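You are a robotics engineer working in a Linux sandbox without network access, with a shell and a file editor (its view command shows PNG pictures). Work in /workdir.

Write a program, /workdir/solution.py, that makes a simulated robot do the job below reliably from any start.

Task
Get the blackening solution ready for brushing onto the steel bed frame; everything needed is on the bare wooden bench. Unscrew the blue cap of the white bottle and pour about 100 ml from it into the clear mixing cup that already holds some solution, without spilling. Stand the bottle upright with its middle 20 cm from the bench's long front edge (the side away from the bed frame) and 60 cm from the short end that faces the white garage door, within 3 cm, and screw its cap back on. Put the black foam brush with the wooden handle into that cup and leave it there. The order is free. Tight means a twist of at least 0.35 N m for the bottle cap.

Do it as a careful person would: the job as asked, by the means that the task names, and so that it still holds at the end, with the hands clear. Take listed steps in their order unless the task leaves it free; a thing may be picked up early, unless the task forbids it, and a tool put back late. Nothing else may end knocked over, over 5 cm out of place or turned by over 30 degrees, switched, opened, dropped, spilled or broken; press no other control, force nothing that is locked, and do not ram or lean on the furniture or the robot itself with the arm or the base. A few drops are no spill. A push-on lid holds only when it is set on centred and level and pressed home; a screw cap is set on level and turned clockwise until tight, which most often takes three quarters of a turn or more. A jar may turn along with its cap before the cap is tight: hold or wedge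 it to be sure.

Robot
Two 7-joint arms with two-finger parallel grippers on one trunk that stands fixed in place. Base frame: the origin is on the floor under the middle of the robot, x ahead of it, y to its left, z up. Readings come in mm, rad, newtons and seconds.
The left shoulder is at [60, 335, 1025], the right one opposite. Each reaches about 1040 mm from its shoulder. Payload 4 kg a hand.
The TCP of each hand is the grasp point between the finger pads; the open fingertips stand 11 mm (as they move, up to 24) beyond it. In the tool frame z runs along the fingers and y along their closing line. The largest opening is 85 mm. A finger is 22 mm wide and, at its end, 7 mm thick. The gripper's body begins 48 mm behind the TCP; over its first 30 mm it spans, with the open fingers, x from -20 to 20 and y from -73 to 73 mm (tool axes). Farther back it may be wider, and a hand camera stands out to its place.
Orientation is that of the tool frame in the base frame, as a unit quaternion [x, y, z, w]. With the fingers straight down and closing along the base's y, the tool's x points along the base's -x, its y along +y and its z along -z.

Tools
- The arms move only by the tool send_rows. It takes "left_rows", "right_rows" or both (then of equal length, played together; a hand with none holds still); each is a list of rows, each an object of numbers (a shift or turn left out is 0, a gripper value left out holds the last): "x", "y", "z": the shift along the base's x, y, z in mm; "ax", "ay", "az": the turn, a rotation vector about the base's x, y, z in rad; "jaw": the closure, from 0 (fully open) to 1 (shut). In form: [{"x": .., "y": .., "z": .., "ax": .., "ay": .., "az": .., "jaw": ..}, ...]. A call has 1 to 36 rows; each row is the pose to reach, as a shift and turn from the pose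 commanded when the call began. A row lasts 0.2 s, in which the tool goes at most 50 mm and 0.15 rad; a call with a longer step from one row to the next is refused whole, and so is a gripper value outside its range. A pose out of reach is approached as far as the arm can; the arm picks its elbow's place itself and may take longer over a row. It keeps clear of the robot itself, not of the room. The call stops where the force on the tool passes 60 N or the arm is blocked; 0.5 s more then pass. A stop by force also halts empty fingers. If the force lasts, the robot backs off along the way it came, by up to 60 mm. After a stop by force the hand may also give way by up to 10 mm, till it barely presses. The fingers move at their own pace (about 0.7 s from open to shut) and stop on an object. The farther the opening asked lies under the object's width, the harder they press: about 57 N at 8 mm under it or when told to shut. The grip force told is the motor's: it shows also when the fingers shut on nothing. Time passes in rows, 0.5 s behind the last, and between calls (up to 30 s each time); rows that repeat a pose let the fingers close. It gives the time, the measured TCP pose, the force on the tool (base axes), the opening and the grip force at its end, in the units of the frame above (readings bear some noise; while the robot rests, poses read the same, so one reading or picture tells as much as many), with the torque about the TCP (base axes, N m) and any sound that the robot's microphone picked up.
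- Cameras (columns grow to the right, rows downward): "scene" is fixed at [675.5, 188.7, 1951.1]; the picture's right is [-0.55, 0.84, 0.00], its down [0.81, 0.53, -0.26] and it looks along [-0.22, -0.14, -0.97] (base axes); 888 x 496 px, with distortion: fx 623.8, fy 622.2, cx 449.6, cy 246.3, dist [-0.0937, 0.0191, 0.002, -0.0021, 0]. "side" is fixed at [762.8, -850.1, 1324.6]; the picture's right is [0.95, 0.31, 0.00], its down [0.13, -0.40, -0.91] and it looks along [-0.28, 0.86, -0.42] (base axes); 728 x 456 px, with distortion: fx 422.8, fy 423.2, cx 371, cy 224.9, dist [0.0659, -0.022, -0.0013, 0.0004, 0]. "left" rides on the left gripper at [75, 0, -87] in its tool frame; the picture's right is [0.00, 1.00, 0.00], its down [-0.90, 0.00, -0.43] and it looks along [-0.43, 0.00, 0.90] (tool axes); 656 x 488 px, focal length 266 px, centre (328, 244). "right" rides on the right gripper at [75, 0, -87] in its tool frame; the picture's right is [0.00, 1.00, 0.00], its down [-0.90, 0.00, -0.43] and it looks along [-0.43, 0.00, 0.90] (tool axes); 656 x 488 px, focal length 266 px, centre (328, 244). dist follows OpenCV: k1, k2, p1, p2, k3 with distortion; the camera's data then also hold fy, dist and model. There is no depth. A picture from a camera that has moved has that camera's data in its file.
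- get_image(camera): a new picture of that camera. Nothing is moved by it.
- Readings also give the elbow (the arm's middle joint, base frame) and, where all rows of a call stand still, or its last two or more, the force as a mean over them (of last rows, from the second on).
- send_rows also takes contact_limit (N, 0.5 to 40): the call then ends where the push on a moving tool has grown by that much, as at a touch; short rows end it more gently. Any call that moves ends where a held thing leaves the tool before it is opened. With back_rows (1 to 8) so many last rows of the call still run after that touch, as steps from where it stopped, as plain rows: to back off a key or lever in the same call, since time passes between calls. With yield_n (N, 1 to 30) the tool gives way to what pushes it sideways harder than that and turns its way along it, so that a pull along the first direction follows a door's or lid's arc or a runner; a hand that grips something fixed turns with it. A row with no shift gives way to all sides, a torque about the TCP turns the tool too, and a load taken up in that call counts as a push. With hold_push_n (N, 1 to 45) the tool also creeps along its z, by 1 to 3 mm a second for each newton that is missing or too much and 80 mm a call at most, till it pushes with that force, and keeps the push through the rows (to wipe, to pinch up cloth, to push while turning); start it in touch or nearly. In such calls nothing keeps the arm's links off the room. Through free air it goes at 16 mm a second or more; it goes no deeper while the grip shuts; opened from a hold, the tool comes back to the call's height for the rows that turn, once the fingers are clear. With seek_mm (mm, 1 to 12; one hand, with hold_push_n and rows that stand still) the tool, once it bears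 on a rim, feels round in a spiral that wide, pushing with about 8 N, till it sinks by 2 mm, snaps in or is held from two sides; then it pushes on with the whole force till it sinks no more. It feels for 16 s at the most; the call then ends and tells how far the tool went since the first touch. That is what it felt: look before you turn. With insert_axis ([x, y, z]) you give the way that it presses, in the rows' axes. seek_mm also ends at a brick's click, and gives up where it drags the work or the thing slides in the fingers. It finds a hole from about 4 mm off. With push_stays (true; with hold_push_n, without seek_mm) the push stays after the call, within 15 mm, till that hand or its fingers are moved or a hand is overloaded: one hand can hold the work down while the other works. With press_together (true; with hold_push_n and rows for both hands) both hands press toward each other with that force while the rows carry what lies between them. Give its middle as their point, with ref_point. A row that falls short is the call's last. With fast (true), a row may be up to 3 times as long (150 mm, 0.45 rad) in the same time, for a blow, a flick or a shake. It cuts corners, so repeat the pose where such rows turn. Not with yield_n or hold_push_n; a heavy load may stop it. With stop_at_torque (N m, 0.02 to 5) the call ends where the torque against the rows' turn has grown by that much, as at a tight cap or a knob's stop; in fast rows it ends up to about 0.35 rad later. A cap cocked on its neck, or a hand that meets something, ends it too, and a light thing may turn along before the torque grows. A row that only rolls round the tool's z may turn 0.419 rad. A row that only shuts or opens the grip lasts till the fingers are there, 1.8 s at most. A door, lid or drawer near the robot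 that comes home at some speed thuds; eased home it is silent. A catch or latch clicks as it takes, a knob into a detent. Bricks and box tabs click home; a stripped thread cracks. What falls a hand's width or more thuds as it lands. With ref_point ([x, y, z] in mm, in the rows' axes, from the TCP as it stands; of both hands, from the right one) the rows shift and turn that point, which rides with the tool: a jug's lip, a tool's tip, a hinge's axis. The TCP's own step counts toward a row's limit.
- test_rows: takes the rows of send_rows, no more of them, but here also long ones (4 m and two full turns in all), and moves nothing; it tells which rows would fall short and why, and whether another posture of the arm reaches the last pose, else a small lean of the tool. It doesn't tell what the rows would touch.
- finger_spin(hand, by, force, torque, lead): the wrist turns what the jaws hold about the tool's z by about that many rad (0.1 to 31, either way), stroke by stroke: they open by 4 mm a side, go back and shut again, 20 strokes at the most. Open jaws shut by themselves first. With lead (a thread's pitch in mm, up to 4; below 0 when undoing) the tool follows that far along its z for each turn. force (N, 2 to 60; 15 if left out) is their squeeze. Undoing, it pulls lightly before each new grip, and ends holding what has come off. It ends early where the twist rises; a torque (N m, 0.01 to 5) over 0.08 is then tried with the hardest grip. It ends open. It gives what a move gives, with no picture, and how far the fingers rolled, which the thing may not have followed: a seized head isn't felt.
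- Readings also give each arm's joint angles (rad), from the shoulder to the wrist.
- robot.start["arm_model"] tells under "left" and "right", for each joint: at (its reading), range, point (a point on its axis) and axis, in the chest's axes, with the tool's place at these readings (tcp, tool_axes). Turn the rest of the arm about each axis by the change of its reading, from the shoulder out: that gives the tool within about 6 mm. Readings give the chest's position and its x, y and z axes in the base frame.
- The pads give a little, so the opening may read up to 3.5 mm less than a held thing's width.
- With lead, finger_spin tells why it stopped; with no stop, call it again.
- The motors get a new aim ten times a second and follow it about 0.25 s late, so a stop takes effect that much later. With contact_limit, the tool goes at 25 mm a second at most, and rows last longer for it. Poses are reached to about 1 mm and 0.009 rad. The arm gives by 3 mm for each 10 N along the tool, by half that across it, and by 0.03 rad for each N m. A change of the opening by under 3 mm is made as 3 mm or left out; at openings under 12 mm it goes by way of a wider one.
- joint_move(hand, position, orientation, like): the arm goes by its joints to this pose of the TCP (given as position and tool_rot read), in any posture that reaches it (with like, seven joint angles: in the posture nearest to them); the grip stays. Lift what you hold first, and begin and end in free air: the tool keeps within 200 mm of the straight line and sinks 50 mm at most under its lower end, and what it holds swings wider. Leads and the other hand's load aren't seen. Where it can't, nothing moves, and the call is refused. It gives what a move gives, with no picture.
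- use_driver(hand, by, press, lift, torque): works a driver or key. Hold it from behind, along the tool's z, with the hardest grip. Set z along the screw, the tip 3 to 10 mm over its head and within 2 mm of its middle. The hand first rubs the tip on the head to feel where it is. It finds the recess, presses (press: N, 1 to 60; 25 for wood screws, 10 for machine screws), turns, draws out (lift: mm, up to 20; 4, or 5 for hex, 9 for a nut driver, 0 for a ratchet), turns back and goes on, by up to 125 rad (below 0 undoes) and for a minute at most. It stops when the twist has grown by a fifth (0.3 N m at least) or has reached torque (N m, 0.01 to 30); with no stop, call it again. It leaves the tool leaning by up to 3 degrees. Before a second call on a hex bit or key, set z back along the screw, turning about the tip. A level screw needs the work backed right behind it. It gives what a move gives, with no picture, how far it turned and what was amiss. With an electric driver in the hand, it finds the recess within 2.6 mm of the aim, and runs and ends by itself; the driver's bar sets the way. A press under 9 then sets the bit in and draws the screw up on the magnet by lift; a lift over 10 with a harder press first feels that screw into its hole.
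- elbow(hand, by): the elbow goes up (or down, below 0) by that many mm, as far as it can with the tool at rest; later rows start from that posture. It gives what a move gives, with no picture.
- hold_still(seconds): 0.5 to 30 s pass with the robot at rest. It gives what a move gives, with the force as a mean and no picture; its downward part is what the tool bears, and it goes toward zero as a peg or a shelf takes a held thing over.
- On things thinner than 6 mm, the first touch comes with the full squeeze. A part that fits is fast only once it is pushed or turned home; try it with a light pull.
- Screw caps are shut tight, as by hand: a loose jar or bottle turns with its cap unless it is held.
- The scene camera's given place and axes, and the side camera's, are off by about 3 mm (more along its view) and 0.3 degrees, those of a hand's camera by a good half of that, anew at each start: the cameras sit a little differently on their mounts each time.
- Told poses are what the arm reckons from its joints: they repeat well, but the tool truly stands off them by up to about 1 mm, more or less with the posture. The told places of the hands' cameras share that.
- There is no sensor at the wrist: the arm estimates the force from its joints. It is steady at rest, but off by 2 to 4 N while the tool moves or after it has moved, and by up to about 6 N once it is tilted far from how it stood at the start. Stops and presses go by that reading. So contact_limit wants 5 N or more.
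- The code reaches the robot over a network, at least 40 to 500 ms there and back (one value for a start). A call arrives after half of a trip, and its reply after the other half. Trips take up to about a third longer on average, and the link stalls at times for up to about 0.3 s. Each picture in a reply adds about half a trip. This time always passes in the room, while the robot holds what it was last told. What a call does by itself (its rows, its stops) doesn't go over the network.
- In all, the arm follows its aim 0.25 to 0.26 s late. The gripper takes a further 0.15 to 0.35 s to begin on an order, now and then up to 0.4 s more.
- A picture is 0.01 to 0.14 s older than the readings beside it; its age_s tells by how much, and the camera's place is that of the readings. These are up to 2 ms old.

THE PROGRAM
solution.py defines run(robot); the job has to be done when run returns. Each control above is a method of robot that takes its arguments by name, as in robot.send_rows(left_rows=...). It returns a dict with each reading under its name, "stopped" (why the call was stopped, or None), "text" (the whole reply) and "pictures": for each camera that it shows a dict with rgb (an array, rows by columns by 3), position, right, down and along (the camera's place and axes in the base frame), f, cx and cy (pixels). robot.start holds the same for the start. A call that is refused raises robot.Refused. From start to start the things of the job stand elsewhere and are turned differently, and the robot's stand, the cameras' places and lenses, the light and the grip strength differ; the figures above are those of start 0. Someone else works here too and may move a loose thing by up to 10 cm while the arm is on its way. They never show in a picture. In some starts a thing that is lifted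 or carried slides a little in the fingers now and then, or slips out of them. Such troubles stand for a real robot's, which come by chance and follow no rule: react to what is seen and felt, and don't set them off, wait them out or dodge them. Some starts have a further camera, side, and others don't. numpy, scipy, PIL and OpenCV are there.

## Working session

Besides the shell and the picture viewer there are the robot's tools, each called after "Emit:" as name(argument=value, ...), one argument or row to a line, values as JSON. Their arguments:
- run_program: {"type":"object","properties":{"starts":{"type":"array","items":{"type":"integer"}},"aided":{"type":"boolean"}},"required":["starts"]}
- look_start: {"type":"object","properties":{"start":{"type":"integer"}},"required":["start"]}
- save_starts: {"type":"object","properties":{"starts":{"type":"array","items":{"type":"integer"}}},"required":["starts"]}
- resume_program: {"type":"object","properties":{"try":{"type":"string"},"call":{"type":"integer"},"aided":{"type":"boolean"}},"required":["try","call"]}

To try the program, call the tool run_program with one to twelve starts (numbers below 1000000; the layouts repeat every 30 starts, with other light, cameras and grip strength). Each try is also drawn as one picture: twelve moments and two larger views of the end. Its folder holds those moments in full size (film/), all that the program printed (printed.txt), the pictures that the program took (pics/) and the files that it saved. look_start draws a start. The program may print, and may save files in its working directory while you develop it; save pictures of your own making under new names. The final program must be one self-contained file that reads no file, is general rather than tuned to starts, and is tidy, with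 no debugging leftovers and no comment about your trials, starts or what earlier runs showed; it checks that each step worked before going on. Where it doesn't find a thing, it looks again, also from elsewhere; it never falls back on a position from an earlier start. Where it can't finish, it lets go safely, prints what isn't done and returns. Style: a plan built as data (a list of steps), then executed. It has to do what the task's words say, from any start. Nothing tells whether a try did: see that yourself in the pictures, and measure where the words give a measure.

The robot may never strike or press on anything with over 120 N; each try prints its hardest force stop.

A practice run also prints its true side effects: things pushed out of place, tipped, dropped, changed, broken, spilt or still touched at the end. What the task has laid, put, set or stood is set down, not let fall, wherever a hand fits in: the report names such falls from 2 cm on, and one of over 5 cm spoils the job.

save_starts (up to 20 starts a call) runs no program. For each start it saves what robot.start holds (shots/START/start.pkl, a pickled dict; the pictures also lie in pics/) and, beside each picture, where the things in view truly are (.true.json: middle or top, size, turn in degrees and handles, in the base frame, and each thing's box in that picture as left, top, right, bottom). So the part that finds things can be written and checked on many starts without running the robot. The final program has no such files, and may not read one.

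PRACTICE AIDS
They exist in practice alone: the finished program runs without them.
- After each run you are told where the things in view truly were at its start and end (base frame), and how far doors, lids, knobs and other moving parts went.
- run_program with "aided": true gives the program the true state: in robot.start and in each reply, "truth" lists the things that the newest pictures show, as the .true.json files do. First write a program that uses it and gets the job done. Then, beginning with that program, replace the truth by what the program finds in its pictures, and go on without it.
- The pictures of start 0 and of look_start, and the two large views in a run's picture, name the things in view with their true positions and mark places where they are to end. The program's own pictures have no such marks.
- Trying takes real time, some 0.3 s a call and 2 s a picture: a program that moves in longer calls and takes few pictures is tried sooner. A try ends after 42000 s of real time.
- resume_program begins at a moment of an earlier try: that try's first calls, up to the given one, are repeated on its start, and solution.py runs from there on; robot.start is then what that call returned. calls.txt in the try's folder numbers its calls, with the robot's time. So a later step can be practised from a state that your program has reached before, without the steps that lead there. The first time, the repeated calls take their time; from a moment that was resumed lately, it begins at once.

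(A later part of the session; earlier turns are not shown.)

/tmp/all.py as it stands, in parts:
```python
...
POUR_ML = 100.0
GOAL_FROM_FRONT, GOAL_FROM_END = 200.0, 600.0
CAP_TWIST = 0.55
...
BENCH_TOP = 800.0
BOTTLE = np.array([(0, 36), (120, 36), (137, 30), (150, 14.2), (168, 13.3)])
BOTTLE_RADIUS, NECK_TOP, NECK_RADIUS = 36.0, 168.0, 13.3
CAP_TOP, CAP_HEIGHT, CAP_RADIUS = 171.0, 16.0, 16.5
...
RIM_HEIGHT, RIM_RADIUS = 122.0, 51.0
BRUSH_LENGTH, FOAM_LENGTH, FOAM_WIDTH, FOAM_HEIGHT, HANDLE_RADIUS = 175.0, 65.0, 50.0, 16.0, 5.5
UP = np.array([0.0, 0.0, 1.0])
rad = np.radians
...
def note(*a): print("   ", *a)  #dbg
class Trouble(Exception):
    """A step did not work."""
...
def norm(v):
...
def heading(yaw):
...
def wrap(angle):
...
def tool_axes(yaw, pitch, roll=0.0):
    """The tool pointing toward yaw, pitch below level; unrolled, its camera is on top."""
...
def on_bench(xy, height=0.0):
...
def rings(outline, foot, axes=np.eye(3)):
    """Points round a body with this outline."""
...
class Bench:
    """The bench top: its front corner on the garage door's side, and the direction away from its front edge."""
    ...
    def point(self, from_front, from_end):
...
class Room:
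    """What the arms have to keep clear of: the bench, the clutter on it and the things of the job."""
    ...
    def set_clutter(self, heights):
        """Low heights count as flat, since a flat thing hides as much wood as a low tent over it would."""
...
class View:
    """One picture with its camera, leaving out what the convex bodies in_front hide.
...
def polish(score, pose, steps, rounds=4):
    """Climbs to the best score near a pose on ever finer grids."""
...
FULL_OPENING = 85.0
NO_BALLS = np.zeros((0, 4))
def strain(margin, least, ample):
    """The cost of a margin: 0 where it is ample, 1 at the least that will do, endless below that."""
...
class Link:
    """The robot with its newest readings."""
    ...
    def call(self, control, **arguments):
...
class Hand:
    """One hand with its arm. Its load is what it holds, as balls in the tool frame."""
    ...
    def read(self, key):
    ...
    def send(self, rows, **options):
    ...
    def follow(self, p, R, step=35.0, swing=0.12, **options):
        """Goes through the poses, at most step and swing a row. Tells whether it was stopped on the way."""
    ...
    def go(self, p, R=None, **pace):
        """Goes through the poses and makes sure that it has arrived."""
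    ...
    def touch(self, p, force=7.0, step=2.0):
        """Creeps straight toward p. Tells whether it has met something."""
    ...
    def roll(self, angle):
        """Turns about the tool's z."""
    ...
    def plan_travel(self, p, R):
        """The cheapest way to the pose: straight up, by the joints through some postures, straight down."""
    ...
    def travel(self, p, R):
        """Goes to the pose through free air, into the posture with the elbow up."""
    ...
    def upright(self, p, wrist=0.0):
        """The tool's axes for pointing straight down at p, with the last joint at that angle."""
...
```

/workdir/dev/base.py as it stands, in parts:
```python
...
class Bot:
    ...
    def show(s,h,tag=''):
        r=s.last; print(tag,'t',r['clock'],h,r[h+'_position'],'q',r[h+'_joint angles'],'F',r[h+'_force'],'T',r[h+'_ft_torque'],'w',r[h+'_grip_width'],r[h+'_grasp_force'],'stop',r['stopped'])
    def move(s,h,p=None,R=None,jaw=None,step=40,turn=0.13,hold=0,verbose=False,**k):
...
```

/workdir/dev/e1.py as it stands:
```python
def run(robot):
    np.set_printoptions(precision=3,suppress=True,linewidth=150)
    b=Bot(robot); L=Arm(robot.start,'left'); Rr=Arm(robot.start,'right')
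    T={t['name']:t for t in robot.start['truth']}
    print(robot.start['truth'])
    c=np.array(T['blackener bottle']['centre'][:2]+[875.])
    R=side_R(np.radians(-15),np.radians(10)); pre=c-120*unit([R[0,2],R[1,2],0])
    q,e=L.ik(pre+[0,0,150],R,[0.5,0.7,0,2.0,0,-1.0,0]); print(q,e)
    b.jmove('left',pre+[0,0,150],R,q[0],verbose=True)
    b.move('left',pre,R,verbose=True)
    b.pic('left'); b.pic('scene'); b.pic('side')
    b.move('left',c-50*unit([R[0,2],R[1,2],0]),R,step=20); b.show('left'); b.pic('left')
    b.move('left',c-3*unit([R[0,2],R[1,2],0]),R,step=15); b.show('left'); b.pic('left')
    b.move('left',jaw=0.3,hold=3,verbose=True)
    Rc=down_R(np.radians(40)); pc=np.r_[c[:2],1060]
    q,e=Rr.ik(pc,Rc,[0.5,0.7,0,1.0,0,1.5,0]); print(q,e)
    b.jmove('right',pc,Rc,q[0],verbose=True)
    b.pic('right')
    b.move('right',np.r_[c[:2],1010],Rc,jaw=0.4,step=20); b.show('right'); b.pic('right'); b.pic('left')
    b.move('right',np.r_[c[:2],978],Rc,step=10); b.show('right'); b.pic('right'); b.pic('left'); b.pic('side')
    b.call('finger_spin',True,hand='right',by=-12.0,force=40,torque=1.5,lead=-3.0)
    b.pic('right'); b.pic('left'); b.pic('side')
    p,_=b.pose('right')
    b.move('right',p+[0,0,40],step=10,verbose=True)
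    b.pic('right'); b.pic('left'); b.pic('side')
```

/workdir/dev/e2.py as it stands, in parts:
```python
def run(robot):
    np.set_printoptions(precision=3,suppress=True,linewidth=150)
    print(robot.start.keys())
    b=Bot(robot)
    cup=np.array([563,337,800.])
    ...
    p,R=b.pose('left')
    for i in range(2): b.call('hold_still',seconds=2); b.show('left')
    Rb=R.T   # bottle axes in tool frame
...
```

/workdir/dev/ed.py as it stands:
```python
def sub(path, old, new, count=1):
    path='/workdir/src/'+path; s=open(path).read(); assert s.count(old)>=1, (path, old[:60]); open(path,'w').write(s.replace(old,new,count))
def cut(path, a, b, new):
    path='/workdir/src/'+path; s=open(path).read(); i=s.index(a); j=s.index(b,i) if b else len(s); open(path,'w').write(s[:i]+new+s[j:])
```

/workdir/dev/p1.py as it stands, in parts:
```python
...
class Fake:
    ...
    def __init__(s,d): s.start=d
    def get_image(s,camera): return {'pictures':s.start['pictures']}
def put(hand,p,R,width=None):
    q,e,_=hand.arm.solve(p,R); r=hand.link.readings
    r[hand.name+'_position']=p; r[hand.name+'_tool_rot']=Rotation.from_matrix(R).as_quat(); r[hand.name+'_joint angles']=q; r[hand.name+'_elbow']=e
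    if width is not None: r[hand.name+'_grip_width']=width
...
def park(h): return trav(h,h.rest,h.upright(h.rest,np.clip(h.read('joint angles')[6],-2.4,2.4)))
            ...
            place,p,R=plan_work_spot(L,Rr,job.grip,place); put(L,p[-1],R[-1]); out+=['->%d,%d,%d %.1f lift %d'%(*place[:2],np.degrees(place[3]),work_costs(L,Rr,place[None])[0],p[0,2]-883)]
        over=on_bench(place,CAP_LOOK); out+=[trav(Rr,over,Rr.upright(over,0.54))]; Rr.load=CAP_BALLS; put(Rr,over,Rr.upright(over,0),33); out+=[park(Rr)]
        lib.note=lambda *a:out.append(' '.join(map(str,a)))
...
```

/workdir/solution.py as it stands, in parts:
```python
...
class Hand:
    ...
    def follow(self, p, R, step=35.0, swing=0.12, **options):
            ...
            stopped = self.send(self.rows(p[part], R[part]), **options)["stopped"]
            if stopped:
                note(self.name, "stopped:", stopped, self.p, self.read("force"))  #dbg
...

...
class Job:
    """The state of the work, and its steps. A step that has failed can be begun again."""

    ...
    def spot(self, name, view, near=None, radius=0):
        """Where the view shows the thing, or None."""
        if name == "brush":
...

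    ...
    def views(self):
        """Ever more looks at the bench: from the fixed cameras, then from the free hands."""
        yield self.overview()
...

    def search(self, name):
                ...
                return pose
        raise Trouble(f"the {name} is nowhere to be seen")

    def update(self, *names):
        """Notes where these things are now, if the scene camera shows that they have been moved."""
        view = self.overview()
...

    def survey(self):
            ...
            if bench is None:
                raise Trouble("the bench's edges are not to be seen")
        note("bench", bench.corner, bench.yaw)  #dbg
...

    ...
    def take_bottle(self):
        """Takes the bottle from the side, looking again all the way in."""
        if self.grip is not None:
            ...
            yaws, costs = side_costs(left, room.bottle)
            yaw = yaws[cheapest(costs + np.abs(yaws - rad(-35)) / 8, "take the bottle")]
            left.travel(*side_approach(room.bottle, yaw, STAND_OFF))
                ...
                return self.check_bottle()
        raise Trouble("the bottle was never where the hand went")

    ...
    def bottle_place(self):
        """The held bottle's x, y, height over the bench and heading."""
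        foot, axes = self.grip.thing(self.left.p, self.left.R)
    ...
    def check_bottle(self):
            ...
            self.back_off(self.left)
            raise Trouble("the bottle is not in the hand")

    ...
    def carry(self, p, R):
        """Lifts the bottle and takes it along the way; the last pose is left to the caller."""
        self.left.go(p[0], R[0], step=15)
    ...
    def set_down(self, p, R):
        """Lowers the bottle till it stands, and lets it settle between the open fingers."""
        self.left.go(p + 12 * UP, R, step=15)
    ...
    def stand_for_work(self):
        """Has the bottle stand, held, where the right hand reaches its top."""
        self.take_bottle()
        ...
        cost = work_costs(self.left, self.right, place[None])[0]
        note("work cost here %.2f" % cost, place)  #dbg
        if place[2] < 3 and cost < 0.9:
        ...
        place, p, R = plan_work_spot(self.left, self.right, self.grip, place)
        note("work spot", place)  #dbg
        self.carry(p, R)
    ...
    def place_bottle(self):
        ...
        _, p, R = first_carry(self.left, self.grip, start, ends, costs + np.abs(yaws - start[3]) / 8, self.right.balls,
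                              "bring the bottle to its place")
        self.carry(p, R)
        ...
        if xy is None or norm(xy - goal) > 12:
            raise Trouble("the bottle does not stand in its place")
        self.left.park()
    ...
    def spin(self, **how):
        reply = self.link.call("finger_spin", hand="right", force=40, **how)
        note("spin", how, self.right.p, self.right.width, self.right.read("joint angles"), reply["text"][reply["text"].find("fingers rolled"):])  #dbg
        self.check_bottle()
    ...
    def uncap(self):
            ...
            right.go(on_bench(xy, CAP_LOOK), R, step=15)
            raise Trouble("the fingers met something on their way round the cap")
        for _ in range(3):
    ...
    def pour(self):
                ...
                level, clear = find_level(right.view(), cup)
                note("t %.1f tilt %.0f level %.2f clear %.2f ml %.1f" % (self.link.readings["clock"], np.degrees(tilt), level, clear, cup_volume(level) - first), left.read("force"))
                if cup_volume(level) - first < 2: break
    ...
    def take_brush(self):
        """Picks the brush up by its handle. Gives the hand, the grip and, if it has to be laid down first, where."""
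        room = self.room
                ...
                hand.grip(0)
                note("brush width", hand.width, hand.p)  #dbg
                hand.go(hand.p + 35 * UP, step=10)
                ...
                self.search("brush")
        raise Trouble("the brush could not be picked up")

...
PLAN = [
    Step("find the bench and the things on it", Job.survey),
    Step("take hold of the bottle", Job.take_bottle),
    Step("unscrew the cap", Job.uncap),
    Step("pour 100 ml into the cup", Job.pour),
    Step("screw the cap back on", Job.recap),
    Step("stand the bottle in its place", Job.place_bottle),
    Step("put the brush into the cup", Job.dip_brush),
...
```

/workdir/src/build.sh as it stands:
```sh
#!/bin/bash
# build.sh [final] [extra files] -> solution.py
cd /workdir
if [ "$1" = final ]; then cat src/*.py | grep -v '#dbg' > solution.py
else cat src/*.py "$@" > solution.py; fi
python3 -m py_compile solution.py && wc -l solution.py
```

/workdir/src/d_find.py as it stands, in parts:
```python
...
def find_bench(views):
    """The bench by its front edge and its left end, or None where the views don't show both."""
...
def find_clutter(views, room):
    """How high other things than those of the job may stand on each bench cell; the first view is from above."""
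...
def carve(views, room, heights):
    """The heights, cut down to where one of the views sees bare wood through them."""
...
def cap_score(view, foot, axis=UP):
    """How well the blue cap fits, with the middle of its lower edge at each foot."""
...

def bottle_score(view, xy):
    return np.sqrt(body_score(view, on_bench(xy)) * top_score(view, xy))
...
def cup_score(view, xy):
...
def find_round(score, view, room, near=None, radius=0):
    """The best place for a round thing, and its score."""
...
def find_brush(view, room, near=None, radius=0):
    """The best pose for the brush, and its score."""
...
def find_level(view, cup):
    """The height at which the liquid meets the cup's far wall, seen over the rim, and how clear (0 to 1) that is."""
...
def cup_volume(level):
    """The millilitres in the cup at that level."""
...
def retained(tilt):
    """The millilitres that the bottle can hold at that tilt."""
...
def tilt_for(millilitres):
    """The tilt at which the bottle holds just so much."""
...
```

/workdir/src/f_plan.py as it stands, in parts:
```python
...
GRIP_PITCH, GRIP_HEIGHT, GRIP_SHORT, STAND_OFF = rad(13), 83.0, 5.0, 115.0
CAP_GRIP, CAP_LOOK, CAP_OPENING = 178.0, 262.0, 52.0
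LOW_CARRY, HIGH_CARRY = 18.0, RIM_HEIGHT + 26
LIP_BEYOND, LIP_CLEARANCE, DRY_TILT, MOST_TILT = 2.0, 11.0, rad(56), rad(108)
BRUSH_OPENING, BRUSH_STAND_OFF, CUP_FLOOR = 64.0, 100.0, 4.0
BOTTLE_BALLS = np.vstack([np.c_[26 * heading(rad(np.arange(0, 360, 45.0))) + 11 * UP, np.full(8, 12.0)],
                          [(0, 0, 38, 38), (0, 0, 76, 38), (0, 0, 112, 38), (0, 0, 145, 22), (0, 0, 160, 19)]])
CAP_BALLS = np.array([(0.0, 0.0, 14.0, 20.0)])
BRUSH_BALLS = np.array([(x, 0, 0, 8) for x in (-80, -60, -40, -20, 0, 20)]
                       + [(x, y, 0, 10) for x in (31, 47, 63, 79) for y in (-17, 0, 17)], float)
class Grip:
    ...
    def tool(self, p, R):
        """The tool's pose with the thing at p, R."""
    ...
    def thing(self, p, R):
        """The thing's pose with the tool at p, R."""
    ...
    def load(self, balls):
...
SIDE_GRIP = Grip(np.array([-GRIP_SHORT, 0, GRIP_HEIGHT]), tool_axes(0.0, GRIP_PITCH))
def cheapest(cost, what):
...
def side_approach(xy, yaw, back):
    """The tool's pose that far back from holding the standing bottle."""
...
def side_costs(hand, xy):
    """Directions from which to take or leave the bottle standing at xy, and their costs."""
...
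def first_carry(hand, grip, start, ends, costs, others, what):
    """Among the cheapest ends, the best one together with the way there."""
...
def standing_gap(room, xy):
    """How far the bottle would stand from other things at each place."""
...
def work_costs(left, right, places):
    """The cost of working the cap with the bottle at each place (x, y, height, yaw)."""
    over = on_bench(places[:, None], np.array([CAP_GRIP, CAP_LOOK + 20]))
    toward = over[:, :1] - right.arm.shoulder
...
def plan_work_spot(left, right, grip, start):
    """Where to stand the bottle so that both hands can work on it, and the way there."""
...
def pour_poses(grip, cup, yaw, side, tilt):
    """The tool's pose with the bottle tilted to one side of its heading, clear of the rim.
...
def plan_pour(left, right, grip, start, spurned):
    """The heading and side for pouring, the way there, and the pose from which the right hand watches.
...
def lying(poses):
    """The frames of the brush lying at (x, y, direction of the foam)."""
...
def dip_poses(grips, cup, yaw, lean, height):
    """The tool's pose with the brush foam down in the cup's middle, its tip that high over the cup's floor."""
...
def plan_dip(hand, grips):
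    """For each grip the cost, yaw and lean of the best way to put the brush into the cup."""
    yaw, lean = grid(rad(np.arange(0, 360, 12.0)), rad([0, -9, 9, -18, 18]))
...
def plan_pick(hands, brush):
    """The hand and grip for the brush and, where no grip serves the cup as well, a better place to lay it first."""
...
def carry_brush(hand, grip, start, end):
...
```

```bash
cd /workdir && cat > src/g_job.py <<'E'


# ---------------------------------------------------------------- the job

BOTTLE_SQUEEZE = 2 * BOTTLE_RADIUS - 12.5
LEAST_SCORES = {"bottle": (0.52, 0.36), "cup": (0.42, 0.36), "brush": (0.66, 0.5), "cap": (0.45, 0.4)}
ATTEMPTS = 4


class Job:
    """The state of the work, and its steps. A step that has failed can be begun again."""

    def __init__(self, robot):
        self.link = Link(robot)
        self.left, self.right = self.hands = Hand(self.link, "left"), Hand(self.link, "right")
        self.left.other, self.right.other = self.right, self.left
        self.room = None
        self.grip = None                  # how the left hand holds the bottle
        self.capped = True                # the cap is on the neck
        self.cap_aim = np.zeros(3)        # where the right camera sees a neck that is under the held cap, in tool axes
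        self.cap_seat = None              # how high the left camera saw the cap when it was tight
        self.poured = 0.0
        self.spurned = []

    # ------------------------------------------------------------ looking

    def overview(self, camera="scene"):
        picture = self.link.picture(camera)
        circle = heading(rad(np.arange(0, 360, 45.0))) @ np.array([picture["right"], picture["down"], picture["along"]])
        return View(picture, [ball[:3] + 0.85 * ball[3] * circle for hand in self.hands for ball in hand.balls])

    def spot(self, name, view, near=None, radius=0):
        """Where the view shows the thing, or None."""
        if name == "brush":
            pose, value = find_brush(view, self.room, near, radius)
        else:
            score = {"cup": cup_score, "cap": loose_cap_score, "bottle": bottle_score if self.capped else open_bottle_score}[name]
            cup = None if name == "cup" else self.room.cup
            pose, value = find_round(lambda v, xy: score(v, xy) * (cup is None or norm(xy - cup) > RIM_RADIUS),
                                     view, self.room, near, radius)
        close = norm(view.origin - on_bench(pose)) < 600
        note("t %.0f" % self.link.readings["clock"], name, "close" if close else "far", pose, "%.2f" % value)  #dbg
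        return pose if value >= LEAST_SCORES[name][int(close)] else None

    def views(self):
        """Ever more looks at the bench: from the fixed cameras, then from the free hands."""
        yield self.overview()
        free = [hand for hand in self.hands if not len(hand.load)]
        for hand in free:
            hand.park()
        yield self.overview()
        if "side" in self.link.robot.start["pictures"]:
            yield self.overview("side")
        for hand in free:
            for y in (1.0, 0.1):
                p = hand.arm.shoulder * (1, y, 1) + (440, 0, 110)
                if np.isfinite(hand.plan_travel(p, tool_axes(0.0, rad(80)))[0]):
                    hand.travel(p, tool_axes(0.0, rad(80)))
                    yield hand.view()
            hand.park()

    def search(self, name):
        for view in self.views():
            pose = self.spot(name, view)
            if pose is not None:
                setattr(self.room, name, pose)
                return pose
        raise Trouble(f"the {name} is nowhere to be seen")

    def update(self, *names):
        """Notes where these things are now, if the scene camera shows that they have been moved."""
        view = self.overview()
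        self.room.set_clutter(carve([view], self.room, self.room.heights))
        for name in names:
            known = getattr(self.room, name)
            pose = None if known is None else self.spot(name, view, known, 125)
            if pose is not None and norm(pose[:2] - known[:2]) > 18:
                note("MOVED", name, known, pose)  #dbg
                setattr(self.room, name, pose)

    def survey(self):
        views = [self.overview(), self.left.view(), self.right.view()]
        bench = find_bench(views)
        if bench is None:
            self.set_room(Room(Bench((400.0, 700.0), 0.0)))
            views = list(self.views())[1:]
            bench = find_bench(views)
            if bench is None:
                raise Trouble("the bench's edges are not to be seen")
        note("bench", bench.corner, bench.yaw)  #dbg
        self.set_room(Room(bench))
        for name in ("cup", "bottle", "brush"):
            setattr(self.room, name, self.spot(name, views[0]))
        self.room.set_clutter(find_clutter(views, self.room))
        missing = [name for name in ("cup", "bottle", "brush") if getattr(self.room, name) is None]
        for name in missing:
            self.search(name)
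        if missing:
            self.room.set_clutter(find_clutter(views, self.room))

    def set_room(self, room):
        self.room = self.left.room = self.right.room = room

    # ------------------------------------------------------------ the bottle

    def take_bottle(self):
        """Takes the bottle from the side, looking again all the way in."""
        if self.grip is not None:
            return self.check_bottle()
        left, room = self.left, self.room
        if room.bottle is None:
            self.search("bottle")
        self.right.park()
        if left.width < FULL_OPENING - 3:
            left.grip(FULL_OPENING)
        for _ in range(ATTEMPTS):
            yaws, costs = side_costs(left, room.bottle)
            yaw = yaws[cheapest(costs + np.abs(yaws - rad(-35)) / 8, "take the bottle")]
            left.travel(*side_approach(room.bottle, yaw, STAND_OFF))
            self.update("cup")
            if self.close_in(yaw):
                return self.squeeze_bottle()
        raise Trouble("the bottle was never where the hand went")

    def close_in(self, yaw):
        left, room = self.left, self.room
        for back, leeway in ((60.0, 25.0), (0.0, 12.0)):
            xy = self.spot("bottle", left.view(), room.bottle, 20)
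            if xy is None or norm(xy - room.bottle) > leeway:
                if not back:
                    left.go(*side_approach(room.bottle, yaw, STAND_OFF))
                self.search("bottle")
                return False
            room.bottle = xy
            yaws, costs = side_costs(left, xy)
            if np.isinf(costs[np.argmin(np.abs(yaws - yaw))]):
                return False
            left.go(*side_approach(xy, yaw, back), step=16)
        return True

    def squeeze_bottle(self):
        self.left.grip(BOTTLE_SQUEEZE)
        self.set_grip(SIDE_GRIP)
        self.left.view()  #dbg
        self.check_bottle()

    def set_grip(self, grip):
        self.grip = grip
        self.left.load = NO_BALLS if grip is None else grip.load(BOTTLE_BALLS)
        self.room.bottle = None

    def bottle_place(self):
        """The held bottle's x, y, height over the bench and heading."""
        foot, axes = self.grip.thing(self.left.p, self.left.R)
        return np.r_[foot - BENCH_TOP * UP, np.arctan2(axes[1, 0], axes[0, 0])]

    def holds_bottle(self):
        return abs(self.left.width - 2 * BOTTLE_RADIUS) < 8 and self.left.read("grasp_force") > 15

    def check_bottle(self):
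        if not self.holds_bottle():
            raise Trouble("the bottle is not in the hand")

    def carry(self, p, R):
        """Lifts the bottle and takes it along the way; the last pose is left to the caller."""
        self.left.go(p[0], R[0], step=15)
        self.check_bottle()
        self.left.go(p[1:-1], R[1:-1], step=22, swing=0.08)
        self.left.view()  #dbg
        self.check_bottle()

    def set_down(self, p, R):
        """Lowers the bottle till it stands, and lets it settle between the open fingers."""
        self.left.go(p + 16 * UP, R, step=15)
        self.left.touch(p - 0.5 * UP, force=9)
        place = self.bottle_place()
        self.left.grip(FULL_OPENING)
        self.set_grip(None)
        self.room.bottle = place[:2]
        return place

    def stand_for_work(self):
        """Has the bottle stand, held, where the right hand reaches its top."""
        self.take_bottle()
        place = self.bottle_place()
        cost = work_costs(self.left, self.right, place[None])[0]
        note("work cost here %.2f" % cost, place)  #dbg
        if place[2] < 3 and cost < 0.9:
            return
        self.right.park()
        self.update("cup", "brush")
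        place, p, R = plan_work_spot(self.left, self.right, self.grip, place)
        note("work spot", place)  #dbg
        self.carry(p, R)
        place = self.set_down(p[-1], R[-1])
        self.left.go(*side_approach(place[:2], place[3], 0.0))
        self.squeeze_bottle()

    def place_bottle(self):
        goal = self.room.bench.point(GOAL_FROM_FRONT, GOAL_FROM_END)
        self.take_bottle()
        self.right.park()
        self.update("cup", "brush")
        spots = goal + np.vstack([r * heading(rad(np.arange(0, 360, 45.0)))[:, :2] for r in (0, 8, 16)])
        spot = spots[cheapest(strain(standing_gap(self.room, spots), 2, 10) + norm(spots - goal) / 16, "stand it there")]
        yaws, costs = side_costs(self.left, spot)
        ends = np.c_[np.tile(spot, (len(yaws), 1)), 0 * yaws, yaws]
        start = self.bottle_place()
        _, p, R = first_carry(self.left, self.grip, start, ends, costs + np.abs(yaws - start[3]) / 8, self.right.balls,
                              "bring the bottle to its place")
        self.carry(p, R)
        place = self.set_down(p[-1], R[-1])
        self.left.go(*side_approach(place[:2], place[3], STAND_OFF), step=20)
        xy = self.room.bottle = self.spot("bottle", self.left.view(), spot, 30)
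        if xy is None or norm(xy - spot) > 12:
            raise Trouble("the bottle does not stand in its place")
        self.left.park()

    # ------------------------------------------------------------ the cap

    def look_down(self, score, xy):
        """The place of a round top under the right hand."""
        found, value = find_round(score, self.right.view(), self.room, xy, 14)
        note("top", found, "%.2f" % value, xy)  #dbg
        if value < 0.35:
            raise Trouble("the top is not to be seen under the hand")
        return found

    def take_aim(self, score, xy):
        self.cap_aim = (on_bench(self.look_down(score, xy)) - on_bench(self.right.p)) @ self.right.R

    def reach_round_cap(self, score, xy, top):
        """Brings the open fingers round the cap; two looks from opposite sides cancel the camera's own error."""
        right, over = self.right, on_bench(xy, top + CAP_LOOK)
        right.grip(CAP_OPENING)
        right.travel(over, right.upright(over, np.pi - WRIST_END))
        first = self.look_down(score, xy)
        right.roll(-np.pi * right.arm.sense[6])
        second = self.look_down(score, xy)
        if norm(first - second) > 10:
            raise Trouble("the two looks at the cap disagree")
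        xy, R = (first + second) / 2, tool_axes(np.arctan2(right.R[1, 0], right.R[0, 0]), np.pi / 2)
        self.cap_aim = (on_bench(second) - on_bench(xy)) @ R
        right.go(on_bench(xy, top + CAP_GRIP + 26), R, step=15)
        if right.touch(on_bench(xy, top + CAP_GRIP), force=10, step=4):
            right.go(on_bench(xy, top + CAP_LOOK), R, step=15)
            raise Trouble("the fingers met something on their way round the cap")
        return xy

    def holds_cap(self):
        return abs(self.right.width - 2 * CAP_RADIUS) < 4 and self.right.read("grasp_force") > 5

    def spin(self, **how):
        """Turns the cap. Tells why that has stopped."""
        text = self.link.call("finger_spin", hand="right", force=40, **how)["text"]
        note("spin", how, self.right.p, self.right.width, self.right.read("joint angles"), text[text.find("fingers rolled"):].replace("\n", " | "))  #dbg
        self.check_bottle()
        return text.partition("stopped:")[2].strip()

    def cap_level(self):
        """How high the left camera sees the cap on the held bottle."""
        view, place = self.left.view(), self.bottle_place()
        foot, value = polish(lambda p: cap_score(view, p), on_bench(place, CAP_TOP - CAP_HEIGHT + 2), (5, 5, 7), 5)
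        note("cap seen at", foot - on_bench(place), "%.2f" % value)  #dbg
        return foot[2]

    def uncap(self):
        right = self.right
        self.stand_for_work()
        if self.cap_seat is None:
            self.cap_seat = self.cap_level()
        xy = self.reach_round_cap(top_score, self.bottle_place()[:2], CAP_TOP)
        for _ in range(3):
            self.spin(by=-14.0, torque=1.5, lead=-3.0)
            if self.holds_cap():
                break
        right.go(on_bench(right.p, CAP_TOP + CAP_LOOK), step=8)
        self.take_aim(mouth_score, xy)
        self.capped, right.load = False, CAP_BALLS
        right.park()
        right.view()  #dbg

    def take_cap(self):
        """Picks the cap up from the bench."""
        right = self.right
        self.reach_round_cap(loose_cap_score, self.search("cap"), CAP_HEIGHT + 1.5)
        right.grip(0)
        right.go(on_bench(right.p, CAP_LOOK), step=10)
        if not self.holds_cap():
            raise Trouble("the cap could not be picked up")
        right.load, self.room.cap = CAP_BALLS, None

    def recap(self):
        right = self.right
        if self.capped:
            self.uncap()
        self.stand_for_work()
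        if not self.holds_cap():
            right.load = NO_BALLS
            self.take_cap()
        xy = self.bottle_place()[:2]
        over = on_bench(xy, CAP_TOP + CAP_LOOK)
        R = right.upright(over, WRIST_END)
        right.travel(over, R)
        for _ in range(2):
            xy = self.look_down(mouth_score, xy)
            over[:2] = xy - (R @ self.cap_aim)[:2]
            right.go(over, R)
        right.go(on_bench(over, NECK_TOP + CAP_HEIGHT + CAP_GRIP + 6), R, step=12)
        self.left.view()  #dbg
        reply = right.send([{}] * 3, hold_push_n=9, seek_mm=4)
        note("seek", right.p, right.read("force"), reply["stopped"], reply["text"][-260:].replace("\n", " | "))  #dbg
        self.left.view()  #dbg
        self.capped, right.load = True, NO_BALLS
        for _ in range(3):
            why = self.spin(by=14.0, torque=CAP_TWIST, lead=3.0)
            if why:
                break
        right.grip(CAP_OPENING)
        right.go(on_bench(right.p, CAP_TOP + CAP_LOOK), step=15)
        if not why or self.cap_level() > self.cap_seat + 2.5:
            raise Trouble("the cap has not gone home")
        right.park()

    # ------------------------------------------------------------ pouring

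    def watch(self):
        """The right camera's view, without what the bottle hides."""
        foot, axes = self.grip.thing(self.left.p, self.left.R)
        return self.right.view(rings(BOTTLE[:4] + (0, 4), foot, axes), rings(BOTTLE[3:] + (2, 5), foot, axes))

    def pour(self):
        left, right, room = self.left, self.right, self.room
        self.take_bottle()
        right.park()
        self.update("cup")
        yaw, side, way, watch = plan_pour(left, right, self.grip, self.bottle_place(), self.spurned)
        self.carry(*way)
        left.go(way[0][-1], way[1][-1], step=15)
        right.travel(*watch)
        view = self.watch()
        cup = self.spot("cup", view, room.cup, 25)
        if cup is None or norm(cup - room.cup) > 25:
            right.park()
            self.search("cup")
            raise Trouble("the cup is not where it was")
        room.cup = cup
        level, clear = find_level(view, cup)
        note("level %.2f clear %.2f" % (level, clear))  #dbg
        if clear < 0.1:
            self.spurned.append(view.origin)
            raise Trouble("the level in the cup is not to be seen")
        empty = cup_volume(level) - self.poured

        def tilt():
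            return np.arccos(self.grip.thing(left.p, left.R)[1][2, 2])

        def tilt_to(angle, swing):
            left.go(*pour_poses(self.grip, cup, yaw, side, np.linspace(tilt(), angle, 12)), step=20, swing=swing)
            self.check_bottle()

        def measure(wait=0.0):
            if wait:
                self.link.call("hold_still", seconds=wait)
            view = self.watch()
            level, clear = find_level(view, cup)
            self.poured = cup_volume(level) - empty
            note("t %.1f tilt %.1f holds %.0f level %.2f clear %.2f ml %.1f cup %.2f" % (self.link.readings["clock"], np.degrees(tilt()), retained(tilt()), level, clear, self.poured, cup_score(view, cup)))  #dbg
            if self.poured > 5: left.view()  #dbg
            return self.poured

        try:
            tilt_to(DRY_TILT, 0.08)
            before = self.poured
            while measure() < before + 8 and tilt() < MOST_TILT - 0.05:
                tilt_to(tilt_for(retained(tilt()) - 28), 0.05)
            for _ in range(4):
                missing = POUR_ML - measure(2.0)
                if missing < 8 or tilt() > MOST_TILT - 0.05:
                    break
                tilt_to(min(tilt_for(retained(tilt()) - missing), MOST_TILT), 0.006)
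        finally:
            if self.holds_bottle():
                tilt_to(0.0, 0.1)
        measure()

    # ------------------------------------------------------------ the brush

    def holds_brush(self, hand):
        return abs(hand.width - 2 * HANDLE_RADIUS) < 4

    def take_brush(self):
        """Picks the brush up by its handle. Gives the hand, the grip and, if it has to be laid down first, where."""
        room = self.room
        for _ in range(ATTEMPTS):
            hand, grip, stopover = plan_pick(self.hands, room.brush)
            p, R = grip.tool(*lying(room.brush))
            hand.grip(BRUSH_OPENING)
            hand.travel(p - BRUSH_STAND_OFF * R[:, 2], R)
            for back, leeway in ((45.0, 22.0), (0.0, 9.0)):
                pose = self.spot("brush", hand.view(), room.brush, 20)
                if pose is None or norm(pose[:2] - room.brush[:2]) > leeway or abs(wrap(pose[2] - room.brush[2])) > 0.2:
                    hand.park()
                    self.search("brush")
                    break
                room.brush = pose
                p, R = grip.tool(*lying(pose))
                hand.go(p - max(back, 15) * R[:, 2], R, step=15)
            else:
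                if hand.touch(p, force=8, step=2.5):
                    hand.go(hand.p + 2 * UP)
                hand.grip(0)
                note("brush width", hand.width, hand.p)  #dbg
                hand.view()  #dbg
                hand.go(hand.p + 35 * UP, step=10)
                if self.holds_brush(hand):
                    hand.load = grip.load(BRUSH_BALLS)
                    return hand, grip, stopover
                hand.grip(BRUSH_OPENING)
                hand.park()
                self.search("brush")
        raise Trouble("the brush could not be picked up")

    def dip_brush(self):
        room = self.room
        self.search("brush")
        self.update("cup", "bottle")
        hand, grip, stopover = self.take_brush()
        if stopover is not None:
            _, p, R = carry_brush(hand, grip, room.brush, stopover)
            hand.go(p[:-1], R[:-1])
            hand.go(p[-1] + 10 * UP, R[-1], step=15)
            hand.touch(p[-1], force=8)
            hand.grip(BRUSH_OPENING)
            hand.load, room.brush = NO_BALLS, stopover
            hand.go(hand.p - BRUSH_STAND_OFF * hand.R[:, 2], step=20)
            hand.park()
            hand, grip, stopover = self.take_brush()
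        room.brush = None
        hand.view()  #dbg
        cost, yaw, lean = (v[0] for v in plan_dip(hand, grip[None]))
        note("dip", cost, yaw, lean)  #dbg
        hand.travel(*dip_poses(grip, room.cup, yaw, lean, HIGH_CARRY))
        self.spot("cup", hand.view(), room.cup, 25)  #dbg
        self.update("cup")
        hand.go(*dip_poses(grip, room.cup, yaw, lean, 20), step=12)
        met = hand.touch(dip_poses(grip, room.cup, yaw, lean, 0)[0], force=7)
        note("dipped", met, hand.p, hand.width)  #dbg
        hand.view()  #dbg
        hand.grip(BRUSH_OPENING)
        hand.load = NO_BALLS
        hand.go(hand.p + 70 * UP, step=15)
        hand.view()  #dbg
        hand.park()
        self.overview()  #dbg

    # ------------------------------------------------------------ after a trouble

    def recover(self):
        """Notes what the hands have lost, and frees them."""
        left, right = self.hands
        left.view(); right.view(); self.overview()  #dbg
        if self.grip is not None and not self.holds_bottle():
            self.set_grip(None)
            left.grip(FULL_OPENING)
            left.follow([left.p - 90 * left.R[:, 2] * (1, 1, 0.3)], left.R, step=20)
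        if right.load is CAP_BALLS and not self.holds_cap():
            right.load = NO_BALLS
        for hand in self.hands:
            if hand.width < 4:
                hand.load = NO_BALLS


Step = namedtuple("Step", "what do needs", defaults=(None,))
PLAN = [
    Step("find the bench and the things on it", Job.survey),
    Step("unscrew the cap", Job.uncap, needs=Job.survey),
    Step("pour 100 ml into the cup", Job.pour, needs=Job.uncap),
    Step("screw the cap back on", Job.recap, needs=Job.uncap),
    Step("stand the bottle in its place", Job.place_bottle, needs=Job.survey),
    Step("put the brush into the cup", Job.dip_brush, needs=Job.survey),
]


def attempt(job, step):
    """Does the step, beginning it again after a trouble. Tells whether it is done."""
    for _ in range(ATTEMPTS):
        try:
            note("t %.0f" % job.link.readings["clock"], "=====", step.what)  #dbg
            step.do(job)
            return True
        except Trouble as trouble:
            print(f"Trying to {step.what}: {trouble}.")
            job.recover()
    return False


def run(robot):
    job, done = Job(robot), [None]
    for step in PLAN:
        if step.needs in done and attempt(job, step):
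            done.append(step.do)
    for step in PLAN:
        if step.do not in done:
            print(f"Not done: {step.what}.")
    note("t %.0f" % job.link.readings["clock"], "END poured %.0f" % job.poured)  #dbg
E
python3 - <<'E'
import sys; sys.path.insert(0,'dev')
from ed import *
sub('f_plan.py','CAP_GRIP, CAP_LOOK, CAP_OPENING = 178.0, 262.0, 52.0','CAP_GRIP, CAP_LOOK, CAP_OPENING, WRIST_END = 7.0, 91.0, 52.0, 2.6')
sub('f_plan.py','np.array([CAP_GRIP, CAP_LOOK + 20])','CAP_TOP + np.array([CAP_GRIP, CAP_LOOK + 20])')
sub('d_find.py','def bottle_score(','''def loose_cap_score(view, xy):
    return cap_score(view, on_bench(xy))


def bottle_score(''')
E
sed -i 's/on_bench(place,CAP_LOOK)/on_bench(place,CAP_TOP+CAP_LOOK)/' dev/p1.py dev/p4.py; src/build.sh; cd dev; python3 p1.py 0 18 | cut -c1-260
```

```text
1687 solution.py
 0 0.3(0,0,1.2) take 0 0.0 0.7(0,180,2.9) here 0.8 0.5(0,0,1.9) 0.5(0,0,1.0) pour plan cost 0.64 yaw -59 side -1 [   0.18    0.29    0.29    1.     47.08 -111.03  264.36   -0.      0.71   -0.7 ] eye 120 264 0.5(0,50,1.6v) 1.2(110,180,1.0) ->548,-41,-65 0.0 
      goal gap 39 yaw -55 lift 18 0.9(260,0,3.0) brush direct 0.00 right [-72.     0.    18.35] [ 0.  0. -1.] [1. 0. 0.] 0.6(0,50,4.2) dip 0.0 192 0 1.1(180,110,3.3v) 0.8(50,0,2.8) t4
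18 0.2(0,0,0.6) take -95 0.8 1.0(0,110,3.9) here inf ->598,-338,-65 0.0 lift 45 0.3(0,50,1.9) 0.3(50,0,0.6) pour plan cost 0.45 yaw -59 side 1 [  0.1    0.15   0.15   1.   -94.77 -31.91 277.49   0.65  -0.07  -0.76] eye 100 277 0.5(0,50,1.6) 0.4(50,0,1.4) ->578
      goal gap 30 yaw 29 lift 18 0.9(110,0,3.1) brush direct 0.00 right [-72.     0.    18.35] [ 0.  0. -1.] [1. 0. 0.] 0.3(0,0,1.8) dip 0.0 156 0 1.0(260,50,2.6) 0.8(50,0,3.3) t4
```

Emit:
run_program(
  starts=[0,1,2,3,4,5,6,7,8,9,10,11],
)

```text
start 0: the program ran to its end; ended at 555 s after 279 calls; force stops 0; side effects: none; picture: runs/007_start0/film.png
truly, at the start (base frame, mm): blackener bottle middle [602.0, -19.0, 884.0], turned -2.0 degrees; mixing cup middle [563.0, 337.0, 862.0], turned -122.0 degrees; bare bench top top [855.0, -115.0, 800.0], turned -90.0 degrees; foam brush middle [607.0, -312.0, 808.0], turned -143.0 degrees; bottle cap middle [602.0, -19.0, 963.0], turned -2.0 degrees
truly, at the end (base frame, mm): blackener bottle middle [655.0, -53.0, 884.0], turned -55.0 degrees; mixing cup middle [563.0, 337.0, 862.0], turned -122.0 degrees; bare bench top top [855.0, -115.0, 800.0], turned -90.0 degrees; foam brush middle [607.0, -312.0, 808.0], turned -143.0 degrees
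truly, parts that move: degreaser spray trigger turns from 0 (shut) to 20 (open) degrees: -0 at the start, -0 to -0 on the way, -0 at the end
  right travel [ 665.93 -267.06  926.35] cost 0.31 0.0 50.0 1 [ 0.1   0.78 -0.    0.91  0.    1.45 -2.6 ]
    t 485 brush close [ 608.2  -307.76    3.79] 0.66
    t 487 brush close [ 605.42 -310.96    3.78] 0.17
    right travel [ 365.13 -544.91 1154.7 ] cost 0.39 110.0 0.0 1 [-0.61  0.14 -0.    1.36  0.    1.64 -2.39]
    t 493 brush far [ 608.57 -310.41    3.79] 0.93
Trying to put the brush into the cup: the brush could not be picked up.
    t 493 ===== put the brush into the cup
    t 493 brush far [ 608.72 -310.53    3.79] 0.93
    t 493 cup far [564.56 339.39] 0.79
    t 493 bottle far [655.98 -50.7 ] 0.80
    brush direct 0.00 right [-72.     0.    18.35] [ 0.  0. -1.] [1. 0. 0.]
    right travel [ 666.11 -267.05  926.35] cost 0.31 0.0 50.0 1 [ 0.1   0.78 -0.    0.91  0.    1.45 -2.6 ]
    t 504 brush close [ 609.66 -306.72    3.8 ] 0.52
    t 506 brush close [ 604.99 -310.87    3.79] 0.17
    right travel [ 365.13 -544.91 1154.7 ] cost 0.39 110.0 0.0 1 [-0.61  0.14 -0.    1.36  0.    1.64 -2.39]
    t 512 brush far [ 608.57 -310.41    3.79] 0.93
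    brush direct 0.00 right [-72.     0.    18.35] [ 0.  0. -1.] [1. 0. 0.]
    right travel [ 666.13 -267.16  926.35] cost 0.31 0.0 50.0 1 [ 0.1   0.78 -0.    0.91  0.    1.45 -2.6 ]
    t 518 brush close [ 609.36 -307.75    3.78] 0.58
    t 521 brush close [ 613.86 -304.64    3.79] 0.17
    right travel [ 365.13 -544.91 1154.7 ] cost 0.39 110.0 0.0 1 [-0.61  0.14 -0.    1.36  0.    1.64 -2.39]
    t 526 brush far [ 608.45 -310.41    3.79] 0.93
    brush direct 0.00 right [-72.     0.    18.35] [ 0.  0. -1.] [1. 0. 0.]
    right travel [ 665.93 -267.06  926.35] cost 0.31 0.0 50.0 1 [ 0.1   0.78 -0.    0.91  0.    1.45 -2.6 ]
    t 533 brush close [ 609.65 -307.15    3.79] 0.57
    t 536 brush close [ 615.13 -304.31    3.77] 0.17
    right travel [ 365.13 -544.91 1154.7 ] cost 0.39 110.0 0.0 1 [-0.61  0.14 -0.    1.36  0.    1.64 -2.39]
    t 541 brush far [ 608.86 -310.38    3.79] 0.93
    brush direct 0.00 right [-72.     0.    18.35] [ 0.  0. -1.] [1. 0. 0.]
    right travel [ 666.25 -266.9   926.35] cost 0.30 0.0 50.0 1 [ 0.1   0.78 -0.    0.9   0.    1.45 -2.6 ]
    t 547 brush close [ 610.02 -306.88    3.79] 0.49
    right travel [ 365.13 -544.91 1154.7 ] cost 0.31 50.0 0.0 1 [-0.61  0.14 -0.    1.36  0.    1.64 -2.39]
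    t 552 brush far [ 608.57 -310.41    3.79] 0.93
Trying to put the brush into the cup: the brush could not be picked up.
Not done: put the brush into the cup.
    t 552 END poured 105

start 1: the program ran to its end; ended at 505 s after 276 calls; force stops 0; side effects: none; picture: runs/007_start1/film.png
truly, at the start (base frame, mm): blackener bottle middle [666.0, -140.0, 884.0], turned -5.0 degrees; mixing cup middle [607.0, 358.0, 862.0], turned -92.0 degrees; bare bench top top [855.0, -65.0, 800.0], turned -90.0 degrees; foam brush middle [606.0, -284.0, 808.0], turned -8.0 degrees; bottle cap middle [666.0, -140.0, 963.0], turned -5.0 degrees; levelling foot middle [817.0, -70.0, 1017.0], turned -90.0 degrees
truly, at the end (base frame, mm): blackener bottle middle [655.0, -1.0, 884.0], turned -36.0 degrees; mixing cup middle [607.0, 358.0, 862.0], turned -92.0 degrees; bare bench top top [855.0, -65.0, 800.0], turned -90.0 degrees; foam brush middle [594.0, -230.0, 808.0], turned -9.0 degrees
truly, parts that move: degreaser spray trigger turns from 0 (shut) to 20 (open) degrees: -0 at the start, -0 to -0 on the way, -0 at the end
69  926.35] cost 0.25 0.0 0.0 1 [ 0.25  0.5  -0.    1.6   0.    1.04 -0.41]
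    t 446 brush close [ 588.18 -227.23    6.12] 0.54
    t 449 brush close [ 581.89 -225.25    6.12] 0.19
    right travel [ 365.1 -545.  1154.9] cost 0.31 50.0 0.0 1 [-0.61  0.14 -0.    1.36  0.    1.64 -0.4 ]
    t 454 brush far [ 590.72 -225.61    6.12] 0.89
Trying to put the brush into the cup: the brush could not be picked up.
    t 454 ===== put the brush into the cup
    t 454 brush far [ 590.52 -225.64    6.12] 0.88
    t 454 cup far [603.46 362.78] 0.70
    t 454 bottle far [652.85   4.7 ] 0.77
    brush direct 0.00 right [-72.     0.    18.35] [ 0.  0. -1.] [1. 0. 0.]
    right travel [ 519.54 -213.61  926.35] cost 0.25 0.0 0.0 1 [ 0.25  0.5  -0.    1.6   0.    1.04 -0.42]
    t 461 brush close [ 588.1  -226.75    6.11] 0.53
    t 464 brush close [ 582.36 -226.08    6.13] 0.19
    right travel [ 365.1 -545.  1154.9] cost 0.31 50.0 0.0 1 [-0.61  0.14 -0.    1.36  0.    1.64 -0.43]
    t 468 brush far [ 590.64 -225.59    6.12] 0.88
    brush direct 0.00 right [-72.     0.    18.35] [ 0.  0. -1.] [1. 0. 0.]
    right travel [ 519.65 -213.56  926.35] cost 0.25 0.0 0.0 1 [ 0.25  0.5  -0.    1.6   0.    1.04 -0.42]
    t 473 brush close [ 586.95 -226.8     6.12] 0.51
    t 475 brush close [ 581.18 -226.18    6.13] 0.18
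    right travel [ 365.1 -545.  1154.9] cost 0.31 50.0 0.0 1 [-0.61  0.14 -0.    1.36  0.    1.64 -0.4 ]
    t 480 brush far [ 590.63 -225.61    6.12] 0.88
    brush direct 0.00 right [-72.     0.    18.35] [ 0.  0. -1.] [1. 0. 0.]
    right travel [ 519.62 -213.71  926.35] cost 0.25 0.0 0.0 1 [ 0.25  0.5  -0.    1.6   0.    1.04 -0.41]
    t 485 brush close [ 588.41 -227.45    6.12] 0.54
    t 487 brush close [ 594.43 -227.97    6.12] 0.16
    right travel [ 365.1 -545.  1154.9] cost 0.31 50.0 0.0 1 [-0.61  0.14 -0.    1.36  0.    1.64 -0.4 ]
    t 492 brush far [ 590.64 -225.61    6.12] 0.88
    brush direct 0.00 right [-72.     0.    18.35] [ 0.  0. -1.] [1. 0. 0.]
    right travel [ 519.66 -213.58  926.35] cost 0.25 0.0 0.0 1 [ 0.25  0.5  -0.    1.6   0.    1.04 -0.42]
    t 497 brush close [ 586.97 -226.54    6.12] 0.51
    t 499 brush close [ 581.53 -226.29    6.13] 0.19
    right travel [ 365.1 -545.  1154.9] cost 0.31 50.0 0.0 1 [-0.61  0.14 -0.    1.36  0.    1.64 -0.4 ]
    t 504 brush far [ 591.03 -225.6     6.12] 0.88
Trying to put the brush into the cup: the brush could not be picked up.
Not done: put the brush into the cup.
    t 504 END poured 105

start 2: the program ran to its end; ended at 458 s after 270 calls; force stops 0; side effects: none; picture: runs/007_start2/film.png
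truly, at the start (base frame, mm): blackener bottle middle [727.0, -157.0, 884.0], turned -87.0 degrees; mixing cup middle [597.0, 124.0, 862.0], turned -175.0 degrees; bare bench top top [905.0, -115.0, 800.0], turned -90.0 degrees; foam brush middle [704.0, -305.0, 808.0], turned 60.0 degrees; bottle cap middle [727.0, -157.0, 963.0], turned -87.0 degrees
truly, at the end (base frame, mm): blackener bottle middle [704.0, -54.0, 884.0], turned -52.0 degrees; mixing cup middle [597.0, 124.0, 862.0], turned -175.0 degrees; bare bench top top [905.0, -115.0, 800.0], turned -90.0 degrees; foam brush middle [704.0, -305.0, 808.0], turned 60.0 degrees
st 0.23 0.0 0.0 1 [-0.06  0.81 -0.    1.01 -0.    1.32  1.12]
    t 404 brush close [ 703.52 -313.12    1.05] 0.72
    t 406 brush close [ 699.16 -321.35    1.05] 0.18
    right travel [ 365.03 -544.91 1154.8 ] cost 0.29 50.0 0.0 1 [-0.61  0.14 -0.    1.36 -0.    1.64  1.1 ]
    t 411 brush far [ 703.46 -305.01    1.06] 0.90
Trying to put the brush into the cup: the brush could not be picked up.
    t 411 ===== put the brush into the cup
    t 411 brush far [ 703.46 -305.01    1.06] 0.90
    t 411 cup far [594.81 123.42] 0.74
    t 411 bottle far [702.35 -53.54] 0.78
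    brush direct 0.00 right [-72.     0.    18.35] [ 0.  0. -1.] [1. 0. 0.]
    right travel [ 668.29 -367.83  926.35] cost 0.23 0.0 0.0 1 [-0.06  0.81 -0.    1.01 -0.    1.32  1.12]
    t 417 brush close [ 703.04 -312.76    1.04] 0.72
    t 419 brush close [ 698.33 -320.73    1.05] 0.18
    right travel [ 365.03 -544.91 1154.8 ] cost 0.29 50.0 0.0 1 [-0.61  0.14 -0.    1.36 -0.    1.64  1.14]
    t 424 brush far [ 703.46 -305.01    1.06] 0.90
    brush direct 0.00 right [-72.     0.    18.35] [ 0.  0. -1.] [1. 0. 0.]
    right travel [ 668.29 -367.83  926.35] cost 0.23 0.0 0.0 1 [-0.06  0.81 -0.    1.01 -0.    1.32  1.12]
    t 428 brush close [ 703.23 -312.95    1.05] 0.72
    t 430 brush close [ 698.3  -320.56    1.05] 0.19
    right travel [ 365.03 -544.91 1154.8 ] cost 0.29 50.0 0.0 1 [-0.61  0.14 -0.    1.36 -0.    1.64  1.1 ]
    t 434 brush far [ 703.46 -305.01    1.06] 0.90
    brush direct 0.00 right [-72.     0.    18.35] [ 0.  0. -1.] [1. 0. 0.]
    right travel [ 668.29 -367.83  926.35] cost 0.23 0.0 0.0 1 [-0.06  0.81 -0.    1.01 -0.    1.32  1.12]
    t 439 brush close [ 703.02 -313.      1.05] 0.72
    t 441 brush close [ 703.44 -313.23    1.05] 0.16
    right travel [ 365.03 -544.91 1154.8 ] cost 0.29 50.0 0.0 1 [-0.61  0.14 -0.    1.36 -0.    1.64  1.1 ]
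    t 446 brush far [ 703.46 -305.01    1.06] 0.90
    brush direct 0.00 right [-72.     0.    18.35] [ 0.  0. -1.] [1. 0. 0.]
    right travel [ 668.29 -367.83  926.35] cost 0.23 0.0 0.0 1 [-0.06  0.81 -0.    1.01 -0.    1.32  1.12]
    t 450 brush close [ 703.46 -312.76    1.05] 0.72
    t 453 brush close [ 698.75 -320.72    1.05] 0.20
    right travel [ 365.03 -544.91 1154.8 ] cost 0.29 50.0 0.0 1 [-0.61  0.14 -0.    1.36 -0.    1.64  1.14]
    t 457 brush far [ 703.46 -305.01    1.06] 0.90
Trying to put the brush into the cup: the brush could not be picked up.
Not done: put the brush into the cup.
    t 457 END poured 86

start 3: the program ran to its end; ended at 670 s after 308 calls; force stops 0; side effects: none; picture: runs/007_start3/film.png
truly, at the start (base frame, mm): blackener bottle middle [677.0, -25.0, 884.0], turned -90.0 degrees; mixing cup middle [682.0, 354.0, 862.0], turned 3.0 degrees; bare bench top top [955.0, -165.0, 800.0], turned -90.0 degrees; foam brush middle [716.0, -264.0, 808.0], turned -112.0 degrees; bottle cap middle [677.0, -25.0, 963.0], turned -90.0 degrees
truly, at the end (base frame, mm): blackener bottle middle [757.0, -109.0, 884.0], turned -54.0 degrees; mixing cup middle [682.0, 354.0, 862.0], turned 3.0 degrees; foam brush middle [716.0, -264.0, 808.0], turned -112.0 degrees
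truly, parts that move: degreaser spray trigger turns from 0 (shut) to 20 (open) degrees: -0 at the start, -0 to -0 on the way, -0 at the end
0.65
    t 585 brush close [ 725.21 -248.02    4.32] 0.13
    right travel [ 364.93 -544.91 1154.9 ] cost 0.54 110.0 0.0 1 [-0.61  0.14 -0.    1.36  0.    1.64 -2.  ]
    t 592 brush far [ 718.58 -272.62    4.32] 0.87
Trying to put the brush into the cup: the brush could not be picked up.
    t 592 ===== put the brush into the cup
    t 592 brush far [ 718.58 -272.37    4.32] 0.87
    t 592 cup far [684.22 345.76] 0.68
    t 592 bottle far [ 757.95 -118.08] 0.80
    brush direct 0.31 right [-70.01   0.    20.19] [-0.22  0.   -0.97] [ 0.97  0.   -0.22]
    right travel [ 736.72 -228.46  925.62] cost 0.43 0.0 110.0 1 [ 0.06  0.96 -0.    0.38 -0.21  1.7  -2.06]
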